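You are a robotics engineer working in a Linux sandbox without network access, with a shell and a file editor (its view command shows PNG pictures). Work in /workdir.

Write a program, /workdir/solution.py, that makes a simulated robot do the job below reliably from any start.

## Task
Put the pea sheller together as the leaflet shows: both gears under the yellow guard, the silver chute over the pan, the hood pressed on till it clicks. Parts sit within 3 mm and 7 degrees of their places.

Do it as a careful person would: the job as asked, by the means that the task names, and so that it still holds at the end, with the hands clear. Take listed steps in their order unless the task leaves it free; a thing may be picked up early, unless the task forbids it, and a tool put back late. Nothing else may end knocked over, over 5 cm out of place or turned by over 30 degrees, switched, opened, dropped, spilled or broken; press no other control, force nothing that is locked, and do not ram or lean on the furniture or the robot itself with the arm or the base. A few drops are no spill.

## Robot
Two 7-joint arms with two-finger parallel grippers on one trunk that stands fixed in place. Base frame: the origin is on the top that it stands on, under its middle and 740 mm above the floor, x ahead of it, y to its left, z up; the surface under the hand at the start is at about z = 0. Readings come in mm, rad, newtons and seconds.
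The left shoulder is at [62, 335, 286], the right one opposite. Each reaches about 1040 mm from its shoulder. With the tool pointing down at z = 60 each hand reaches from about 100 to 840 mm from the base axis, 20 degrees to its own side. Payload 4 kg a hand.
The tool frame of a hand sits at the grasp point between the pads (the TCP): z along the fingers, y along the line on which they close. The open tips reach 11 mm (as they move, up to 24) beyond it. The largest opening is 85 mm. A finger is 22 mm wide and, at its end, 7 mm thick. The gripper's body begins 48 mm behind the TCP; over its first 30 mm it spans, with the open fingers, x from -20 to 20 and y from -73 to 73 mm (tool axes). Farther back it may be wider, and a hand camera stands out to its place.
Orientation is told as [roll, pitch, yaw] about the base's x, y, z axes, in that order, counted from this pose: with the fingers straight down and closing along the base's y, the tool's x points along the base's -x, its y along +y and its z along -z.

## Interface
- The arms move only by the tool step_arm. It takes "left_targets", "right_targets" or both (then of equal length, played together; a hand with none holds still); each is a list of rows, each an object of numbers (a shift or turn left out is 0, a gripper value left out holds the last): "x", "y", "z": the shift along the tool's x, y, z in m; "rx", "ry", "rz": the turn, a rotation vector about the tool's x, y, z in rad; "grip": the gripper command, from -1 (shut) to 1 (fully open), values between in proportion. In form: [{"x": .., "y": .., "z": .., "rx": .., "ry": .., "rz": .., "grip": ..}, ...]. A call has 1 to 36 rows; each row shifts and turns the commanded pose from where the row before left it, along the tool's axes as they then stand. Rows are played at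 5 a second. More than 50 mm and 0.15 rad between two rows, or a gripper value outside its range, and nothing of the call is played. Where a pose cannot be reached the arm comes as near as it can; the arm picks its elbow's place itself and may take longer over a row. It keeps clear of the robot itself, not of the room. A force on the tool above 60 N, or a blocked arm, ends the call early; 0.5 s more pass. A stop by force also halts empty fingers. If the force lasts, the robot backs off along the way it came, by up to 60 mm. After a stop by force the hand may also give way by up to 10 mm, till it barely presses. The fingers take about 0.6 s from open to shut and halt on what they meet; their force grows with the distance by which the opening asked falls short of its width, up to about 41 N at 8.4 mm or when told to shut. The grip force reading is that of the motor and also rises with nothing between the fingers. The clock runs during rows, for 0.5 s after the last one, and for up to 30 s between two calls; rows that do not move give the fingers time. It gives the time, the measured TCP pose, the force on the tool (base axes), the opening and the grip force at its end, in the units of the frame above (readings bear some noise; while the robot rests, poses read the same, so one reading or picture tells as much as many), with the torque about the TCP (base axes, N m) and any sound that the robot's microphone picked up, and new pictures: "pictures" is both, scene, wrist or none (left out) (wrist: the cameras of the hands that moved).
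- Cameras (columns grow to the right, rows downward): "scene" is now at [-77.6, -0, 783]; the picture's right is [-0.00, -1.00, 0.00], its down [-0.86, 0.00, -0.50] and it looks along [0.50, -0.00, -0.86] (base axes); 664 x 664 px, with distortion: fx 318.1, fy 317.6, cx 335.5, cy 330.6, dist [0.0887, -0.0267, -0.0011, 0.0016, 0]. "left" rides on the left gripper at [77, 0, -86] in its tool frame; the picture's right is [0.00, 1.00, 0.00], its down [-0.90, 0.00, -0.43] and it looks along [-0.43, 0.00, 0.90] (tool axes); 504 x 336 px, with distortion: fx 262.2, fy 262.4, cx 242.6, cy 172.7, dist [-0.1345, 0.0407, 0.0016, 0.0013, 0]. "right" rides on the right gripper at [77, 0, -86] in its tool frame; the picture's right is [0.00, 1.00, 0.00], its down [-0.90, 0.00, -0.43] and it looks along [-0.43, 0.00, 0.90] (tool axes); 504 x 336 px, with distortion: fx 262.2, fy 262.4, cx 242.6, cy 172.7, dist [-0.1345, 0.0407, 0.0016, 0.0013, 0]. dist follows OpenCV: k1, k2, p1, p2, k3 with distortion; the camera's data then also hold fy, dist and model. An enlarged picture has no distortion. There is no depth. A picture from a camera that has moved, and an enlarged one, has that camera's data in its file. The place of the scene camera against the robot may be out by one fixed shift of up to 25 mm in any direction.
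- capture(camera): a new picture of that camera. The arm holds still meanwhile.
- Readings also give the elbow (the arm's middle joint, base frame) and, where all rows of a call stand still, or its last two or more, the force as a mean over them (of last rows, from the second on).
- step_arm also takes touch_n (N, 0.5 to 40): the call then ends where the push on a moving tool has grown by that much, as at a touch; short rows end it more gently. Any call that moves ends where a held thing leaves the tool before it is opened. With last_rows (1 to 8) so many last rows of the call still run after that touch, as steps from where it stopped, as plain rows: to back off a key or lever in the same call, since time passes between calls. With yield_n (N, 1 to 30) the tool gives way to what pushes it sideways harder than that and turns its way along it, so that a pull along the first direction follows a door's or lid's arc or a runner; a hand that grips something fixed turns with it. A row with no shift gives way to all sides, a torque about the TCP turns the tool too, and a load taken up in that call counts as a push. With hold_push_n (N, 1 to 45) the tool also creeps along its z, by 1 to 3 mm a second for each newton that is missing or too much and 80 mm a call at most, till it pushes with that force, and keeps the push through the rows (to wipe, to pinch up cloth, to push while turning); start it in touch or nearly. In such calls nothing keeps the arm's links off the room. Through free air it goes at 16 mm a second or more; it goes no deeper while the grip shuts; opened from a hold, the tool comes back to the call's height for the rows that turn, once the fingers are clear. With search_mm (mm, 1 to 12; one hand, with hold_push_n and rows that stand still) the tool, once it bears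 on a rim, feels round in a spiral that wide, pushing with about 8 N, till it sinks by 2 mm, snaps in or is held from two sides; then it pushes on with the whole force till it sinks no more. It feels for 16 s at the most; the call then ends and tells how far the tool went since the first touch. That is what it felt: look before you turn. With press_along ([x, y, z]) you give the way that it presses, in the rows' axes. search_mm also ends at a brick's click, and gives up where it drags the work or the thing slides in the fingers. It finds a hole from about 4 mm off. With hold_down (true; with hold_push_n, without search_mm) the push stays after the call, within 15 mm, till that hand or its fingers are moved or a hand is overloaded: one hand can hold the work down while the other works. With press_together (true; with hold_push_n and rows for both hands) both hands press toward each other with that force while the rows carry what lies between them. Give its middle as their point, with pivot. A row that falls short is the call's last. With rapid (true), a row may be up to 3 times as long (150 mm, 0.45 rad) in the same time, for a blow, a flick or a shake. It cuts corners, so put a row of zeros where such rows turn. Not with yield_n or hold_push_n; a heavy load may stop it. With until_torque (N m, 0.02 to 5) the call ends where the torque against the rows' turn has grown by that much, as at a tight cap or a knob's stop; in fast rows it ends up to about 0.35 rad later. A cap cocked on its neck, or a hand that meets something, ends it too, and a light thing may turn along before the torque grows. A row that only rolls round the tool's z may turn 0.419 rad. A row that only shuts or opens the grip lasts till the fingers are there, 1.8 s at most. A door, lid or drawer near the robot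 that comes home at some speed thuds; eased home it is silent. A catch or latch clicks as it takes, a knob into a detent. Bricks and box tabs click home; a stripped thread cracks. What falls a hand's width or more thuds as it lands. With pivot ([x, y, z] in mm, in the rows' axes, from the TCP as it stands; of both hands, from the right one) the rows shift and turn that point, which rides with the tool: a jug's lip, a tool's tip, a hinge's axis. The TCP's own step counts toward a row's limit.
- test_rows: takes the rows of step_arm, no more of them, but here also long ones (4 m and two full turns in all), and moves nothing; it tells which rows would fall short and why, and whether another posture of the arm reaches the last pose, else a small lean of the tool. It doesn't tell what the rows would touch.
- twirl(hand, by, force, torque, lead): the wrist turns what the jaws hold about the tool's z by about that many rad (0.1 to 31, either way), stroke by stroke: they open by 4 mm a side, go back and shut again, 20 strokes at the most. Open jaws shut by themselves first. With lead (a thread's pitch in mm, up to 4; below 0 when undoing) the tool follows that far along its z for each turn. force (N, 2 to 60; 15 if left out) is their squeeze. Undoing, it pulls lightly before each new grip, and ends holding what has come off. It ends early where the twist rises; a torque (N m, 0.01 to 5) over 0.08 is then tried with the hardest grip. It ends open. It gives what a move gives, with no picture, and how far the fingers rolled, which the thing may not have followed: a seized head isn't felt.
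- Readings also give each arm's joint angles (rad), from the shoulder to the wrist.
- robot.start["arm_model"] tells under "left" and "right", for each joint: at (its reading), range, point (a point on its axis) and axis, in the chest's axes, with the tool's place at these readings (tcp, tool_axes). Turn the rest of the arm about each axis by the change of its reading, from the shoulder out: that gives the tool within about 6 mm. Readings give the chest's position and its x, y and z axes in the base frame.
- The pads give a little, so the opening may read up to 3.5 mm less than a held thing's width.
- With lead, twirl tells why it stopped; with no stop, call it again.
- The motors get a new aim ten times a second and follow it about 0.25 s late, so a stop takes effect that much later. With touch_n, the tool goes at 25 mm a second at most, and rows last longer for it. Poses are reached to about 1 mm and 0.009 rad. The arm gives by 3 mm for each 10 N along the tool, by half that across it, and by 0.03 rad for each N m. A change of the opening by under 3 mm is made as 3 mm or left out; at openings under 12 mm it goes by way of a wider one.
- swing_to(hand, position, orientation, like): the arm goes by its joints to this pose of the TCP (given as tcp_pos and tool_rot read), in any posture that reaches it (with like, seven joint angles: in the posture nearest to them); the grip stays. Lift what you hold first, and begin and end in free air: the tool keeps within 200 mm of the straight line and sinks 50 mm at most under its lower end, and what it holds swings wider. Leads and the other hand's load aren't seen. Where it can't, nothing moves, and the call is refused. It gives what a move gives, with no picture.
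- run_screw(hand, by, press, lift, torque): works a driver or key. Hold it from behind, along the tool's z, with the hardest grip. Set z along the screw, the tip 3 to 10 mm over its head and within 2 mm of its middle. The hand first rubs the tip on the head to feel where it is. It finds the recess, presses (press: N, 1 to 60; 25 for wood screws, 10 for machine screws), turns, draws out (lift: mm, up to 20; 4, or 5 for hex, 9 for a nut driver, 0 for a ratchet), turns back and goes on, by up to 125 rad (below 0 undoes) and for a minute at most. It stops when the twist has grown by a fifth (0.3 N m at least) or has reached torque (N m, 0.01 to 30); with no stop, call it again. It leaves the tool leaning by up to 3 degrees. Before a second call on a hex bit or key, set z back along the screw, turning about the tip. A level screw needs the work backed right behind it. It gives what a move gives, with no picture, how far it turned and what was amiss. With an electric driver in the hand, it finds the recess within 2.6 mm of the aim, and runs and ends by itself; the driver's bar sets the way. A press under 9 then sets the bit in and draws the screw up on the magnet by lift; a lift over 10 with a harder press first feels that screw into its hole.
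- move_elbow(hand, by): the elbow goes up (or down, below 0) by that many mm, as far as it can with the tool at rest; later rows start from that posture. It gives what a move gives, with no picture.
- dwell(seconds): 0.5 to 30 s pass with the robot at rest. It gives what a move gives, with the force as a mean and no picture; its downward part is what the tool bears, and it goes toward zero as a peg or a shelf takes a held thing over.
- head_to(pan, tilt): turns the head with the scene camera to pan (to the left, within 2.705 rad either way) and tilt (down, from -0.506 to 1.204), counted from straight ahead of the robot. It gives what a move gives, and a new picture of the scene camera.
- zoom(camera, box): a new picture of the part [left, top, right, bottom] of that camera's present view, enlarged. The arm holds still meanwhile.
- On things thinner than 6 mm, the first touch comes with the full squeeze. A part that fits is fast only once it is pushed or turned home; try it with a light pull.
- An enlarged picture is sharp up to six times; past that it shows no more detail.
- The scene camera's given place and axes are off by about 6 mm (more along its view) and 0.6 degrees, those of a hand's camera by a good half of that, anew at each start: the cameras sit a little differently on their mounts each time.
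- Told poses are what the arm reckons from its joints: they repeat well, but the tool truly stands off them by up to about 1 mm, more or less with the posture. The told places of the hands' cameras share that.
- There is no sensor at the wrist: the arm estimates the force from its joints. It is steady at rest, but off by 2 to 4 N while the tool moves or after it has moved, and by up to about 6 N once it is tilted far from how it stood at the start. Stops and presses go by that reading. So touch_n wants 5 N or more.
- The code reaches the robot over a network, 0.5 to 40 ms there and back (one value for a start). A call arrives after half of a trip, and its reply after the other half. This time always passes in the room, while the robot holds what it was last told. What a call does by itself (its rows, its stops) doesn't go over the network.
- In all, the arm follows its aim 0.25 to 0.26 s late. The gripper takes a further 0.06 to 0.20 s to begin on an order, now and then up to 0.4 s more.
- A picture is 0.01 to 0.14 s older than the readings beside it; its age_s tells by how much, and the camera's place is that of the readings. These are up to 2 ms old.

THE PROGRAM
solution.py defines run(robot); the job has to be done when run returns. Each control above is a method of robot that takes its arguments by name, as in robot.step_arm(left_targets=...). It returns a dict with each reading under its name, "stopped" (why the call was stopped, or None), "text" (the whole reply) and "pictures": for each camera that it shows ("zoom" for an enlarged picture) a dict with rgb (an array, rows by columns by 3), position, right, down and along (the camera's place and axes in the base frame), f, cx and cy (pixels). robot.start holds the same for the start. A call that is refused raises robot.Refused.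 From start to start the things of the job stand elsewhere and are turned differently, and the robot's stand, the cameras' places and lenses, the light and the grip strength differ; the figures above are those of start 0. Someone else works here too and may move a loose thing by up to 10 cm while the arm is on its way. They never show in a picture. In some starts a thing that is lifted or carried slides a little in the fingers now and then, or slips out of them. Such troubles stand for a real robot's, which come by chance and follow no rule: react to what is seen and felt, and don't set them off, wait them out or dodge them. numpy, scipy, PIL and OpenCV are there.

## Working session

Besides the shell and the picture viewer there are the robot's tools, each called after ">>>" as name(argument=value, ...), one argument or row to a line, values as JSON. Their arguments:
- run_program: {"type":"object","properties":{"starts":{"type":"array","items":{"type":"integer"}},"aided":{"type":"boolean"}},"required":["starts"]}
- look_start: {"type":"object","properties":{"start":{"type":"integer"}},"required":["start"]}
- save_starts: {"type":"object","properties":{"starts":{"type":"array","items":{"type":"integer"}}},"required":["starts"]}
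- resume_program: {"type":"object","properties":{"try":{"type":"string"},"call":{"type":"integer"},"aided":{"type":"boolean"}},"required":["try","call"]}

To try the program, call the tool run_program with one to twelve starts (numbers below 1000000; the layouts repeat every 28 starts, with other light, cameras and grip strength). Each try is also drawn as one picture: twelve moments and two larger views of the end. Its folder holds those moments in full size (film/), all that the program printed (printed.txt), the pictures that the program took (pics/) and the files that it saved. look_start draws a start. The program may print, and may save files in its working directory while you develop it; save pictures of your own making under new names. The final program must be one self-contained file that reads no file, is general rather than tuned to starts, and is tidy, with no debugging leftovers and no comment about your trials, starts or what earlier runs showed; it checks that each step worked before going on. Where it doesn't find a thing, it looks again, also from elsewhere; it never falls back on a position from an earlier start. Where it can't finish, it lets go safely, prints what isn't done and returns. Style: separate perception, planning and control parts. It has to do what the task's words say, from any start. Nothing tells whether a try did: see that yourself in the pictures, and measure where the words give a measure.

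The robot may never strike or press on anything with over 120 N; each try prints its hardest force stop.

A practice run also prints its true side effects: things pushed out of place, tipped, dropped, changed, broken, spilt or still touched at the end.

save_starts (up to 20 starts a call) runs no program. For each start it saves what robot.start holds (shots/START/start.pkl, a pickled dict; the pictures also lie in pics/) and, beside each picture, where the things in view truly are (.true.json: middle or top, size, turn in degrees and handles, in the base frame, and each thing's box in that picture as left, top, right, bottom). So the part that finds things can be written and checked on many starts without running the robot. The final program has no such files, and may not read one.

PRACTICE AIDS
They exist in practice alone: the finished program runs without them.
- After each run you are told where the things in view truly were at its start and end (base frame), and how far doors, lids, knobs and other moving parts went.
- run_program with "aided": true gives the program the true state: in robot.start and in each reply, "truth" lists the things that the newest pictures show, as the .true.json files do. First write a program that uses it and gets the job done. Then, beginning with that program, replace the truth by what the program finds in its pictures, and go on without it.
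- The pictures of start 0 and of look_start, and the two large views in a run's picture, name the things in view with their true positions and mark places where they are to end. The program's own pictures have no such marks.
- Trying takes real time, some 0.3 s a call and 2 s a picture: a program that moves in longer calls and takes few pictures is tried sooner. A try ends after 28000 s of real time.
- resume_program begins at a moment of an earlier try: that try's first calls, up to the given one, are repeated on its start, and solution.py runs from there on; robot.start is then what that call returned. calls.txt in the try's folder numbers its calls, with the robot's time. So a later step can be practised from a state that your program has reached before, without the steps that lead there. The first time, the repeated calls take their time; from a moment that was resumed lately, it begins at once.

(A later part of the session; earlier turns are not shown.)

```bash
cd /workdir; ls; wc -l src/*.py; cat src/00_head.py src/10_geometry.py src/20_kit.py
```

```text
dev
pics
runs
shots
solution.py
src
start0
view
    17 src/00_head.py
   254 src/10_geometry.py
   279 src/20_kit.py
   493 src/30_perception.py
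   633 src/40_planning.py
   204 src/50_control.py
   548 src/60_job.py
  2428 total
"""Put the pea sheller together as its leaflet shows.

The file has five parts: geometry, the kit's drawings, perception, planning and control.
Lengths are in mm, angles in rad, and poses are 4 x 4 matrices.
"""
import contextlib
import functools
import itertools
from dataclasses import dataclass, replace

import cv2
import numpy as np
from numpy.lib.stride_tricks import sliding_window_view
from scipy.optimize import least_squares
from scipy.spatial import ConvexHull
from scipy.spatial.transform import Rotation


# =============================================================================================
# Geometry
# =============================================================================================

X, Y, Z = np.eye(3)


def turn(rotvec):
    """Rotation matrix of a rotation vector."""
    return cv2.Rodrigues(np.array(rotvec, float))[0]


def rotvec_of(rotation):
    return Rotation.from_matrix(rotation[:3, :3]).as_rotvec()


def rotation_between(a, b):
    """The least rotation that takes the unit vector a to b."""
    axis = np.cross(a, b)
    if np.linalg.norm(axis) < 1e-6:
        axis = np.cross(a, Y if abs(a[1]) < .9 else Z)
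    return turn(unit(axis) * np.arccos(np.clip(a @ b, -1, 1)))


def pose(position=(0, 0, 0), rotation=np.eye(3)):
    result = np.eye(4)
    result[:3, :3], result[:3, 3] = rotation, position
    return result


def planar(x, y, yaw, z=0.0):
    return pose((x, y, z), turn(Z * yaw))


def nudge(six):
    """Pose from a shift and a rotation vector."""
    return pose(six[:3], turn(six[3:6]))


def inverse(a):
    return pose(-a[:3, :3].T @ a[:3, 3], a[:3, :3].T)


def apply(a, points):
    return np.asarray(points, float) @ a[:3, :3].T + a[:3, 3]


def shifted(a, shift):
    return pose(a[:3, 3] + shift, a[:3, :3])


def yaw_of(a):
    return np.arctan2(a[1, 0], a[0, 0])


def angle_between(a, b):
    return np.arccos(np.clip((np.sum(a[:3, :3] * b[:3, :3]) - 1) / 2, -1, 1))


def gap_between(a, b):
    return np.linalg.norm(a[:3, 3] - b[:3, 3])


def part_way(start, goal, share):
    """The pose that lies that share of the way from one pose to another."""
    rotation = start[:3, :3] @ turn(rotvec_of(inverse(start) @ goal) * share)
    return pose(start[:3, 3] + (goal - start)[:3, 3] * share, rotation)


def unit(v):
    return v / np.maximum(np.linalg.norm(v, axis=-1, keepdims=True), 1e-9)


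def thinned(items, most):
    """Up to so many of the items, evenly spread."""
    return items if len(items) <= most else items[np.linspace(0, len(items) - 1, most).astype(int)]


class Prism:
    """A convex outline drawn out from lo to hi along a coordinate axis."""

    def __init__(self, axis, outline, lo, hi, smooth=False, paint=None):
        outline = np.array(outline, float)
        n = len(outline)
        self.smooth, self.paint = smooth, paint
        self.verts = np.vstack([np.insert(outline, axis, end, axis=1) for end in sorted((lo, hi))])
        along = np.eye(3)[axis]
        sides = unit(np.cross(np.roll(self.verts[:n], -1, axis=0) - self.verts[:n], along))
        sides *= np.sign(np.sum(sides * (self.verts[:n] - self.verts.mean(0)), axis=1))[:, None]
        self.normals = np.vstack([sides, -along, along])
        self.offsets = np.max(self.verts @ self.normals.T, axis=0)
        self.edges = [edge for i in range(n) for edge in (
            (i, (i + 1) % n, i, n), (n + i, n + (i + 1) % n, i, n + 1), (i, n + i, (i - 1) % n, i))]
        self.centre = (self.verts.min(0) + self.verts.max(0)) / 2
        self.radius = np.linalg.norm(self.verts - self.centre, axis=1).max()

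    def distance(self, points):
        """Lower bound of each point's distance from the prism; below zero inside it."""
        return np.max(points @ self.normals.T - self.offsets, axis=1)

    def hides(self, points, eye, grow):
        """Which points the prism, grown by that much, hides from the eye; none if it is the eye's own housing."""
        hidden = np.zeros(len(points), bool)
        rays = points - eye
        nearest = np.clip(rays @ (self.centre - eye) / np.sum(rays * rays, axis=1), 0, 1)
        close = np.linalg.norm(eye + rays * nearest[:, None] - self.centre, axis=1) < self.radius + 2 * abs(grow)
        if close.any() and self.distance(eye[None]) > grow:
            rate = rays[close] @ self.normals.T
            rate[np.abs(rate) < 1e-9] = 1e-9
            crossing = (self.offsets + grow - self.normals @ eye) / rate
            enter = np.where(rate < 0, crossing, 0).max(axis=1)
            leave = np.where(rate > 0, crossing, 1).min(axis=1)
            hidden[close] = enter < leave
        return hidden


def box(x, y, z, paint=None):
    return Prism(2, [(x[0], y[0]), (x[1], y[0]), (x[1], y[1]), (x[0], y[1])], *z, paint=paint)


def rod(radius, lo, hi, at=(0, 0), axis=0, paint=None):
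    angles = np.arange(32) * np.pi / 16
    outline = np.c_[np.cos(angles), np.sin(angles)] * radius + at
    return Prism(axis, outline, lo, hi, smooth=True, paint=paint)


def flipped(outline, first=1, second=1):
    return np.array(outline, float) * (first, second)


class Shape:
    """A union of prisms, with sample points along its edges and over its faces.
    It has the colour 'paint' where its prisms have none of their own, and no telling colour within 'shade'."""

    def __init__(self, prisms, step, paint=None, shade=None):
        self.prisms, self.step, self.paint, self.shade = prisms, step, paint, shade
        self.verts = np.vstack([p.verts for p in prisms])
        self.lo, self.hi = self.verts.min(0), self.verts.max(0)
        self.centre = (self.lo + self.hi) / 2
        self.radius = np.linalg.norm(self.verts - self.centre, axis=1).max()
        self._sample_edges(step)
        self._sample_faces(2 * step)

    def _sample_edges(self, step):
        rows, first = [], 0
        for prism in self.prisms:
            for a, b, left, right in prism.edges:
                count = max(1, int(round(np.linalg.norm(prism.verts[a] - prism.verts[b]) / step)))
                rows += [(first + a, first + b, (k + .5) / count, *prism.normals[left], *prism.normals[right])
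                         for k in range(count)]
            first += len(prism.verts)
        rows = np.array(rows)
        a, b = self.verts[rows[:, 0].astype(int)], self.verts[rows[:, 1].astype(int)]
        points, left, right = a + (b - a) * rows[:, 2:3], rows[:, 3:6], rows[:, 6:9]
        cosine = np.sum(left * right, axis=1, keepdims=True)
        bare = [self.distance(points + .12 * one - .12 * unit(other - one * cosine)) > 0
                for one, other in ((left, right), (right, left))]
        hollow = self.distance(points + .12 * (left + right)) < 0
        covered = [self.distance(points + .12 * one + .12 * unit(other - one * cosine)) < 0
                   for one, other in ((left, right), (right, left))]
        real = (bare[0] & bare[1]) | (bare[0] & covered[0] & hollow) | (bare[1] & covered[1] & hollow)
        self.points, self.tangents = points[real], unit(b - a)[real]
        self.left, self.right = left[real], right[real]
        self.inner = ~(bare[0] & bare[1])[real]
        self.sharp = cosine[real, 0] < .9

    def _sample_faces(self, step):
        points, normals, paints = [], [], []
        for prism in self.prisms:
            lo, hi = prism.verts.min(0), prism.verts.max(0)
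            ticks = [np.linspace(a, b, 2 * max(1, round((b - a) / step)) + 1)[1::2] for a, b in zip(lo, hi)]
            for axis, sign in itertools.product(range(3), (-1, 1)):
                start = np.stack(np.meshgrid(*[[(lo, hi)[sign > 0][i] + sign] if i == axis else ticks[i]
                                               for i in range(3)]), axis=-1).reshape(-1, 3)
                facing = sign * prism.normals[:, axis]
                travel = np.where(facing > 1e-6, (start @ prism.normals.T - prism.offsets)
                                  / np.maximum(facing, 1e-6), -np.inf)
                hit = start - sign * np.eye(3)[axis] * travel.max(axis=1)[:, None]
                face = prism.normals[travel.argmax(axis=1)]
                keep = ((prism.distance(hit) < 1e-6) & (np.abs(face[:, axis]) > .7)
                        & (self.distance(hit + .1 * face) > 0))
                points.append(hit[keep])
                normals.append(face[keep])
                paints += [prism.paint or self.paint] * keep.sum()
        self.skin, self.skin_normals = np.vstack(points), np.vstack(normals)
        if self.shade:
            paints = ['shade' if dark else paint for dark, paint in zip(self.shade.distance(self.skin) < 0, paints)]
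        self.paints = {name: np.array([paint == name for paint in paints]) for name in dict.fromkeys(paints)}
        painted = self.skin[self.paints[self.paint]]
        self.middle = (painted.min(0) + painted.max(0)) / 2

    def distance(self, points):
        return np.min([prism.distance(points) for prism in self.prisms], axis=0)

    def hides(self, points, eye, grow=-.06):
        hidden = np.zeros(len(points), bool)
        for prism in self.prisms:
            hidden[~hidden] = prism.hides(points[~hidden], eye, grow)
        return hidden

    def edges_seen(self, eye, most):
        """Up to so many points on edges that show from the eye, and the edges' directions."""
        rays = eye - self.points
        left, right = np.sum(rays * self.left, axis=1), np.sum(rays * self.right, axis=1)
        border = (left * right < 0) & ~self.inner
        crease = self.sharp & np.where(self.inner, np.maximum(left, right) > 0, np.minimum(left, right) > 0)
        index = thinned(np.flatnonzero(border | crease), most)
        index = index[~self.hides(self.points[index], eye)]
        return self.points[index], self.tangents[index]

    def skin_seen(self, eye, most):
        """Up to so many points of each colour that show from the eye, and their colours."""
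        facing = np.sum(unit(eye - self.skin) * self.skin_normals, axis=1) > .2
        groups = [thinned(self.skin[facing & painted], most) for painted in self.paints.values()]
        points, paints = np.vstack(groups), np.repeat(list(self.paints), [len(group) for group in groups])
        shown = ~self.hides(points, eye)
        return points[shown], paints[shown]


@dataclass(eq=False)
class Body:
    """A shape at a pose; blur is how far its true outline may stand out."""
    shape: Shape
    pose: np.ndarray
    blur: float = .4

    @property
    def centre(self):
        return apply(self.pose, self.shape.centre)

    @property
    def bounds(self):
        """The lowest and the highest corner of a box round it."""
        half = np.abs(self.pose[:3, :3]) @ (self.shape.hi - self.shape.centre)
        return self.centre - half, self.centre + half

    def near(self, lo, hi):
        """Whether it may reach into the box between these corners."""
        least, most = self.bounds
        return (least < hi).all() and (most > lo).all()

    def hides(self, points, eye, grow):
        back = inverse(self.pose)
        return self.shape.hides(apply(back, points), apply(back, eye), grow)

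    def clearance(self, points, radii=0.0):
        """The least distance of these points, or balls, from the body."""
        local = apply(inverse(self.pose), points)
        rough = np.max(np.maximum(self.shape.lo - local, local - self.shape.hi), axis=1) - radii
        close = rough < 30
        if not close.any():
            return 30.0
        return np.min(self.shape.distance(local[close]) - np.broadcast_to(radii, len(points))[close])


# =============================================================================================
# The kit: drawings of the parts and of the hand, and the leaflet's steps
# =============================================================================================
# The frame's x runs from the gears to the crank and its y away from the pan; its origin is on
# the table between the cheeks. Each part is drawn as it sits in the frame.

SIDES = (-1, 1)
BOARD_TOP = 17.8
POST_TOP = 147.0
HALF_TURN = planar(0, 0, np.pi)


def rim(x, y, z, wall, chamfer, paint=None):
    """Four walls round the floor x by y, chamfered inside at the top."""
    def section(at, side):
        return [(at, z[0]), (at + side * wall, z[0]), (at + side * wall, z[1]),
                (at + side * chamfer, z[1]), (at, z[1] - 1.2 * chamfer)]
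    return ([Prism(1, section(at, side), y[0] - wall, y[1] + wall, paint=paint) for at, side in zip(x, SIDES)]
            + [Prism(0, section(at, side), x[0] - wall, x[1] + wall, paint=paint) for at, side in zip(y, SIDES)])


def draw_frame():
    prisms = [box((-114, 114), (-124.2, 73.8), (0, 17.3)),
              *rim((-29.3, 29.3), (-112.6, -23.9), (17.3, 24), 3.75, 1.1),
              box((-88.8, -52), (-27, 27), (63.7, 72), 'shade'),
              *rim((-84, -59.3), (-21.4, 21.4), (72, 80), 2.95, 1.25, 'shade')]
    post = [(11.1, 85.6), (21.9, 85.6), (21.9, 146.7), (13.5, 146.7), (11.1, 142.6)]
    pocket = [(29.1, 85.6), (37, 85.6), (37, 105.6), (31, 105.6), (29.1, 102.7)]
    stop = [(52, 79.4), (55.9, 79.4), (55.9, 101.5), (52.6, 101.5), (52, 100)]
    for s in SIDES:
        prisms.append(Prism(0, [(-46, 17.3), (46, 17.3), (37, 85.6), (-37, 85.6)], s * 40.1, s * 52, paint='shade'))
        for t in SIDES:
            prisms += [Prism(0, flipped(post, t), s * 40.1, s * 52, paint='shade'),
                       Prism(0, flipped(pocket, t), s * 40.1, s * 52, paint='shade'),
                       Prism(1, flipped(stop, s), t * 21.9, t * 35.9, paint='shade')]
    return Shape(prisms, 2.5, 'wood')


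def draw_block(paint, height, groove_above, groove_below):
    cheek = [(9.54, 0), (10.64, 1.26), (10.64, height - 1.26), (9.54, height)]
    cheek += [(5.98, height), (4.45, height - 1.63)] if groove_above else [(4.45, height)]
    cheek += [(4.45, 1.63), (5.98, 0)] if groove_below else [(4.45, 0)]
    flange = [(6.48, 1.93), (7.7, 0), (9.44, 0), (9.44, height), (7.7, height), (6.48, height - 1.93)]
    return Shape([box((-9.44, 9.44), (-4.45, 4.45), (4.46 * groove_below, height - 4.46 * groove_above))]
                 + [Prism(0, flipped(cheek, s), -9.44, 9.44) for s in SIDES]
                 + [Prism(1, flipped(flange, t), s * 9.54, s * 14.33) for s in SIDES for t in SIDES], 1, paint)


def draw_chute(paint, bar, floor, wall):
    return Shape([box((-51.4, 51.4), bar, (0, 17.6)), Prism(0, floor, -25.1, 25.1)]
                 + [Prism(0, wall, s * 25.1, s * 28) for s in SIDES], 2, paint)


def draw_roller(crank):
    prisms = [rod(12.9, -34, 34), rod(11.9, -76, -66.9, paint='silver'),
              rod(4, -66.9, 66.5 if crank else 59, paint='silver')]
    if crank:
        prisms += [box((66.5, 72.3), (-6, 6), (-59.2, 6.7), 'green'), rod(8.5, 73.6, 107.5, (0, -53.4), paint='shade')]
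    return Shape(prisms, 2, 'red')


def draw_pan():
    def octagon(x, y, cut):
        half = [(-x, y - cut), (cut - x, y), (x - cut, y), (x, y - cut)]
        return np.vstack([half, flipped(half, -1, -1)])
    outer, inner = octagon(28.5, 43.6, 3), octagon(26.85, 41.95, 2)
    walls = [Prism(2, [outer[k - 1], outer[k], inner[k], inner[k - 1]], 1, 33.9) for k in range(8)]
    return Shape([Prism(2, inner, 0, 1.6), *walls], 2, 'white')


def draw_guard():
    return Shape([box((-11.85, 11.85), (-20.85, 20.85), (72, 74.7)), box((-11.85, -9.15), (-20.85, 20.85), (0, 72))]
                 + [box((-9.15, 11.85), (s * 18.15, s * 20.85), (0, 72)) for s in SIDES],
                 1.5, 'yellow', shade=box((-10, 11), (-19, 19), (-1, 73)))


def draw_hood():
    skirt = [(23.55, 0), (26.1, 0), (26.1, 11), (22.2, 11), (22.2, 3)]
    tab = [(36, 1), (38.2, 1), (39.56, 4), (39.56, 11), (36, 11)]
    handle = [(-4.4, 15.45), (4.4, 15.45), (4.4, 29.3), (2.7, 31), (-2.7, 31), (-4.4, 29.3)]
    return Shape([box((-59, 59), (-26.2, 26.2), (11, 15.45)), Prism(0, handle, -20.25, 20.25)]
                 + [Prism(0, flipped(skirt, s), -57.2, 57.2) for s in SIDES]
                 + [Prism(1, flipped(tab, s), t * 15.2, t * 21.5) for s in SIDES for t in SIDES], 2, 'green')


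def draw_rest():
    return Shape([box((-60, 60), (-24, 24), (0, 8))]
                 + [box((s * 42, s * 50), (-12, 12), (8, 27)) for s in SIDES], 2.5, 'wood')


def draw_leaflet():
    return Shape([Prism(0, [(-96.5, 0), (54.5, 261.5), (56, 260.5), (-95, 0)], -210, 210),
                  box((-210, 210), (-95, 96.5), (0, 1.5)),
                  Prism(0, [(96.5, 1.5), (-20, 1.5), (-20, 128), (22, 201)], -70, 70)], 8, 'white')


@dataclass(eq=False)
class Pinch:
    """A way to hold a part between the pads. In each list the best choice comes first."""
    point: tuple            # the middle between the pads
    axis: np.ndarray        # the line on which they close
    width: float
    depths: tuple           # how far the tips may reach below the point
    slides: tuple = (0,)    # how far the pads may stand off it, either way
    skews: tuple = (0,)     # turns against the part, either way, that the closing jaws undo
    cost: float = 0.0
    radial: bool = False    # whether the tips point at the axis however the hand leans


@dataclass(eq=False)
class Kind:
    name: str
    shape: Shape
    count: int = 1
    pinches: tuple = ()
    twins: tuple = (np.eye(4),)     # turns that leave it looking the same
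    downs: tuple = ()               # the directions in its own axes that can point down, the usual one first
    squeeze: float = 9.0            # how much narrower than the part the jaws are set

    def __post_init__(self):
        self.downs = self.downs or self._stable_downs()

    def _stable_downs(self):
        hull, middle = ConvexHull(self.shape.verts), self.shape.skin.mean(0)
        downs = [-Z]
        for *normal, offset in hull.equations:
            normal = np.array(normal)
            if any(normal @ twin[:3, :3] @ down > .99 for down in downs for twin in self.twins):
                continue
            flat = rotation_between(normal, Z)[:2]
            foot = ConvexHull(self.shape.verts[np.abs(self.shape.verts @ normal + offset) < .2] @ flat.T)
            if np.max(foot.equations @ np.r_[flat @ middle, 1]) < -2:
                downs.append(normal)
        return tuple(downs)

    def resting(self, down, x, y, yaw, floor=0.0):
        """Its pose when it lies that side down with its middle over x, y."""
        rotation = turn(Z * yaw) @ rotation_between(down, -Z)
        middle = rotation @ self.shape.middle
        return pose((x - middle[0], y - middle[1], floor + np.max(self.shape.verts @ down)), rotation)

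    def rests(self):
        """Each different way for it to lie with its middle over the origin: that side down, at that pose."""
        rests = [(down, self.resting(down, 0, 0, 0) @ twin) for twin in self.twins for down in self.downs]
        return [(down, at) for k, (down, at) in enumerate(rests)
                if all(at[2, :3] @ other[2, :3] < .99 for _, other in rests[:k])]

    def tipping(self, rest, way):
        """The point about which it tips that way from a resting pose, and up to what angle it would fall back."""
        verts, middle = apply(rest, self.shape.verts), apply(rest, self.shape.skin.mean(0))
        foot = verts[verts[:, 2] < .2]
        sides = ConvexHull((foot - middle)[:, :2]).equations
        return foot[np.argmax(foot @ way)], np.arctan2(1, middle[2] * np.max(sides[:, :2] @ way[:2] / -sides[:, 2]))

    def readiness(self, down):
        """1 for a side down from which it can go into the frame as it lies, and less the more it has to be turned."""
        if self is CRANK:
            return 1.0
        rightable = any(abs(pinch.axis @ down) + abs(pinch.axis[2]) < .2 for pinch in self.pinches)
        return max(-twin[2, :3] @ down for twin in self.twins) - .5 * (bool(self.pinches) and not rightable)

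    def lies_ready(self, at):
        return self.readiness(self.down_of(at)[0]) > .99

    def down_of(self, at):
        """The nearest of its resting directions to a pose, and the twin of the pose that lies so."""
        return max(((down, at @ twin) for down in self.downs for twin in self.twins),
                   key=lambda pair: -pair[1][2, :3] @ pair[0])


@dataclass(eq=False)
class Thing(Body):
    kind: Kind = None


def block_kind(name, paint, height, groove_above, groove_below, depth):
    middle = (0, 0, height / 2)
    twins = [np.eye(4), HALF_TURN]
    if groove_above and groove_below:
        twins += [twin @ pose((0, 0, height), turn(X * np.pi)) for twin in twins]
    pinches = (Pinch(middle, X, 18.9, (depth, 7, 6.5 - height / 2), (0, 5, 11)),
               Pinch(middle, Y, 28.7, (7, 6.5 - height / 2), (0, 3.5, 8), cost=1.5))
    return Kind(name, draw_block(paint, height, groove_above, groove_below), 2, pinches, tuple(twins))


SKEWS = (0, .2, .4)
END_TO_END = Pinch((0, 0, 0), X, 68, (-5.5,), cost=2.5, radial=True)
QUARTER_ROLLS = tuple(pose(rotation=turn(X * k * np.pi / 2)) for k in range(4))

FRAME = Kind('frame', draw_frame(), downs=(-Z,))
LEAFLET = Kind('leaflet', draw_leaflet(), downs=(-Z,))
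REST = Kind('roller rest', draw_rest(), twins=(np.eye(4), HALF_TURN), downs=(-Z,))
PAN = Kind('pea pan', draw_pan(), 1,
           (Pinch((0, 0, 22), X, 57, (8, 1), (0, 15, 30)), Pinch((0, 0, 17), Z, 33.9, (-14,), (0, 25), cost=2),
            *(Pinch((0, 42.8 * s, 22), Y, 1.7, (4,), cost=3) for s in SIDES),
            *(Pinch((27.7 * s, 0, 22), X, 1.7, (4,), cost=3) for s in SIDES)),
           (np.eye(4), HALF_TURN), squeeze=5)
BRONZE = block_kind('bronze bearing', 'yellow', 14, True, False, 3.8)
NYLON = block_kind('nylon bearing', 'white', 27, True, True, -1.5)
PRESSURE = block_kind('pressure block', 'black', 19.9, False, True, .5)
CRANK = Kind('crank roller', draw_roller(True), 1,
             (Pinch((0, 0, 0), Z, 26, (8, 3), (0, 20), SKEWS[:2]), END_TO_END), downs=(unit(-Y - .082 * Z), unit(Y - .082 * Z)))
PLAIN = Kind('plain roller', draw_roller(False), 1,
             (Pinch((-8, 0, 0), Y, 26, (8, 3), (0, 16), SKEWS), END_TO_END), QUARTER_ROLLS, downs=(-Z,))
HULL = Kind('hull chute',
            draw_chute('red', (-31.45, -25.6), [(-31.45, 20.4), (-31.45, 17.6), (31.5, 0), (31.5, 3.2)],
                       [(-25.4, 0), (-25.4, 35.5), (31.5, 14.4), (31.5, 0)]),
            1, (Pinch((0, 0, 14), X, 56, (7, -5), (0, 12)),
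                *(Pinch((43 * s, -28.5, 9), Y, 5.9, (5,), cost=3) for s in SIDES)))
FEED = Kind('feed chute',
            draw_chute('silver', (25.25, 31.2), [(31.2, 20.7), (31.2, 17.6), (-31.5, 28.8), (-31.5, 31.7)],
                       [(25.2, 0), (25.2, 35.7), (-31.5, 45.6), (-31.5, 30.8), (-16.7, 0)]),
            1, (Pinch((0, 0, 23), X, 56, (7, -3), (0, 12)),
                *(Pinch((43 * s, 28.2, 9), Y, 5.9, (5,), cost=3) for s in SIDES)))
GUARD = Kind('gear guard', draw_guard(), 1,
             (Pinch((0, 0, 58), Y, 41.7, (7,), (0, 8)), Pinch((0, 0, 64), X, 23.7, (9,), (0, 10), cost=2)), squeeze=6)
HOOD = Kind('hood', draw_hood(), 1,
            (Pinch((0, 0, 23), Y, 10.1, (4.8,), (0, 10), SKEWS), Pinch((0, 0, 23), X, 44, (4.8,), cost=1.5),
             Pinch((0, 0, 8), Y, 52.4, (5,), (0, 35), cost=2.5),
             *(Pinch((35 * s, 22 * t, 7.7), Z, 15.45, (9,), cost=2.5) for s in SIDES for t in SIDES)),
            (np.eye(4), HALF_TURN), squeeze=12)
PARTS = (HOOD, CRANK, HULL, PLAIN, GUARD, BRONZE, PAN, FEED, NYLON, PRESSURE)


@dataclass(eq=False)
class Step:
    """One part to set into the frame, straight down."""
    kind: Kind
    seat: tuple             # where its origin ends, in the frame's axes
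    mouth: float            # the height of its origin when it is just clear of all that it passes
    drop: float = 0.0       # how far above its seat it is let go, where the fingers can't follow it down
    lean: float = .3        # how far from upright the hand may be that sets it
    turns: tuple = ()       # the ways round that it may sit, if they aren't its twins

    def __post_init__(self):
        self.turns = self.turns or self.kind.twins


STEPS = (
    Step(PAN, (0, -68.3, BOARD_TOP), 26, lean=1.),
    *(Step(BRONZE, (46 * s, 0, 86), POST_TOP) for s in SIDES),
    Step(CRANK, (0, 0, 99.5), POST_TOP + 4, turns=QUARTER_ROLLS[1::2]),
    *(Step(NYLON, (46 * s, 0, 100), POST_TOP) for s in SIDES),
    Step(PLAIN, (0, 0, 126.5), POST_TOP + 4),
    *(Step(PRESSURE, (46 * s, 0, 127), POST_TOP, drop=5) for s in SIDES),
    Step(HULL, (0, 54, 86), POST_TOP),
    Step(FEED, (0, -53.8, 86), POST_TOP),
    Step(GUARD, (-71.7, 0, 72), 140),
    Step(HOOD, (0, 0, 139.5), POST_TOP, lean=.6),
)


def tip_reach(width):
    """How far the fingertips reach past the TCP at an opening."""
    return min(24.0, np.sqrt(57.15 ** 2 - (width / 2 - 4.9) ** 2) - 32.04) if width > 10 else 24.0


@functools.cache
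def draw_hand(width):
    """The gripper with its camera, in the tool's axes, at an opening in whole mm."""
    tip, half = tip_reach(width), width / 2
    knuckle = 61 + width / 7
    prisms = [box((-20, 20), (-24, 24), (-60, -48)), box((-30, 30), (-42, 42), (-85, -60)),
              rod(46, -185, -85, axis=2), box((-57, -37), (-16, 16), (-122, -85)),
              box((40, 100), (-15, 15), (-120, -82)), box((35, 82), (-45, 45), (-178, -130))]
    finger = [(half, tip), (half + 6.5, tip), (half + 13, tip - 8), (half + 14, tip - 37), (half, tip - 37)]
    links = [(half + 3, tip - 37), (half + 24, tip - 37), (half + 30, tip - 45), (knuckle, -62), (knuckle, -76),
             (20, -76), (8, -55)]
    for s in SIDES:
        corners = flipped(links, s)
        prisms += [Prism(0, flipped(finger, s), -11, 11), Prism(0, corners[ConvexHull(corners).vertices], -20, 20)]
    return Shape(prisms, 5)


HEAD_POST = Shape([rod(52, 0, 45, axis=2), box((-38, 38), (-30, 30), (45, 92)), box((-95, 78), (-26, 26), (90, 114)),
                   Prism(1, [(-20, 112), (18, 112), (-108, 690), (-142, 690)], -18, 18)], 12)
```

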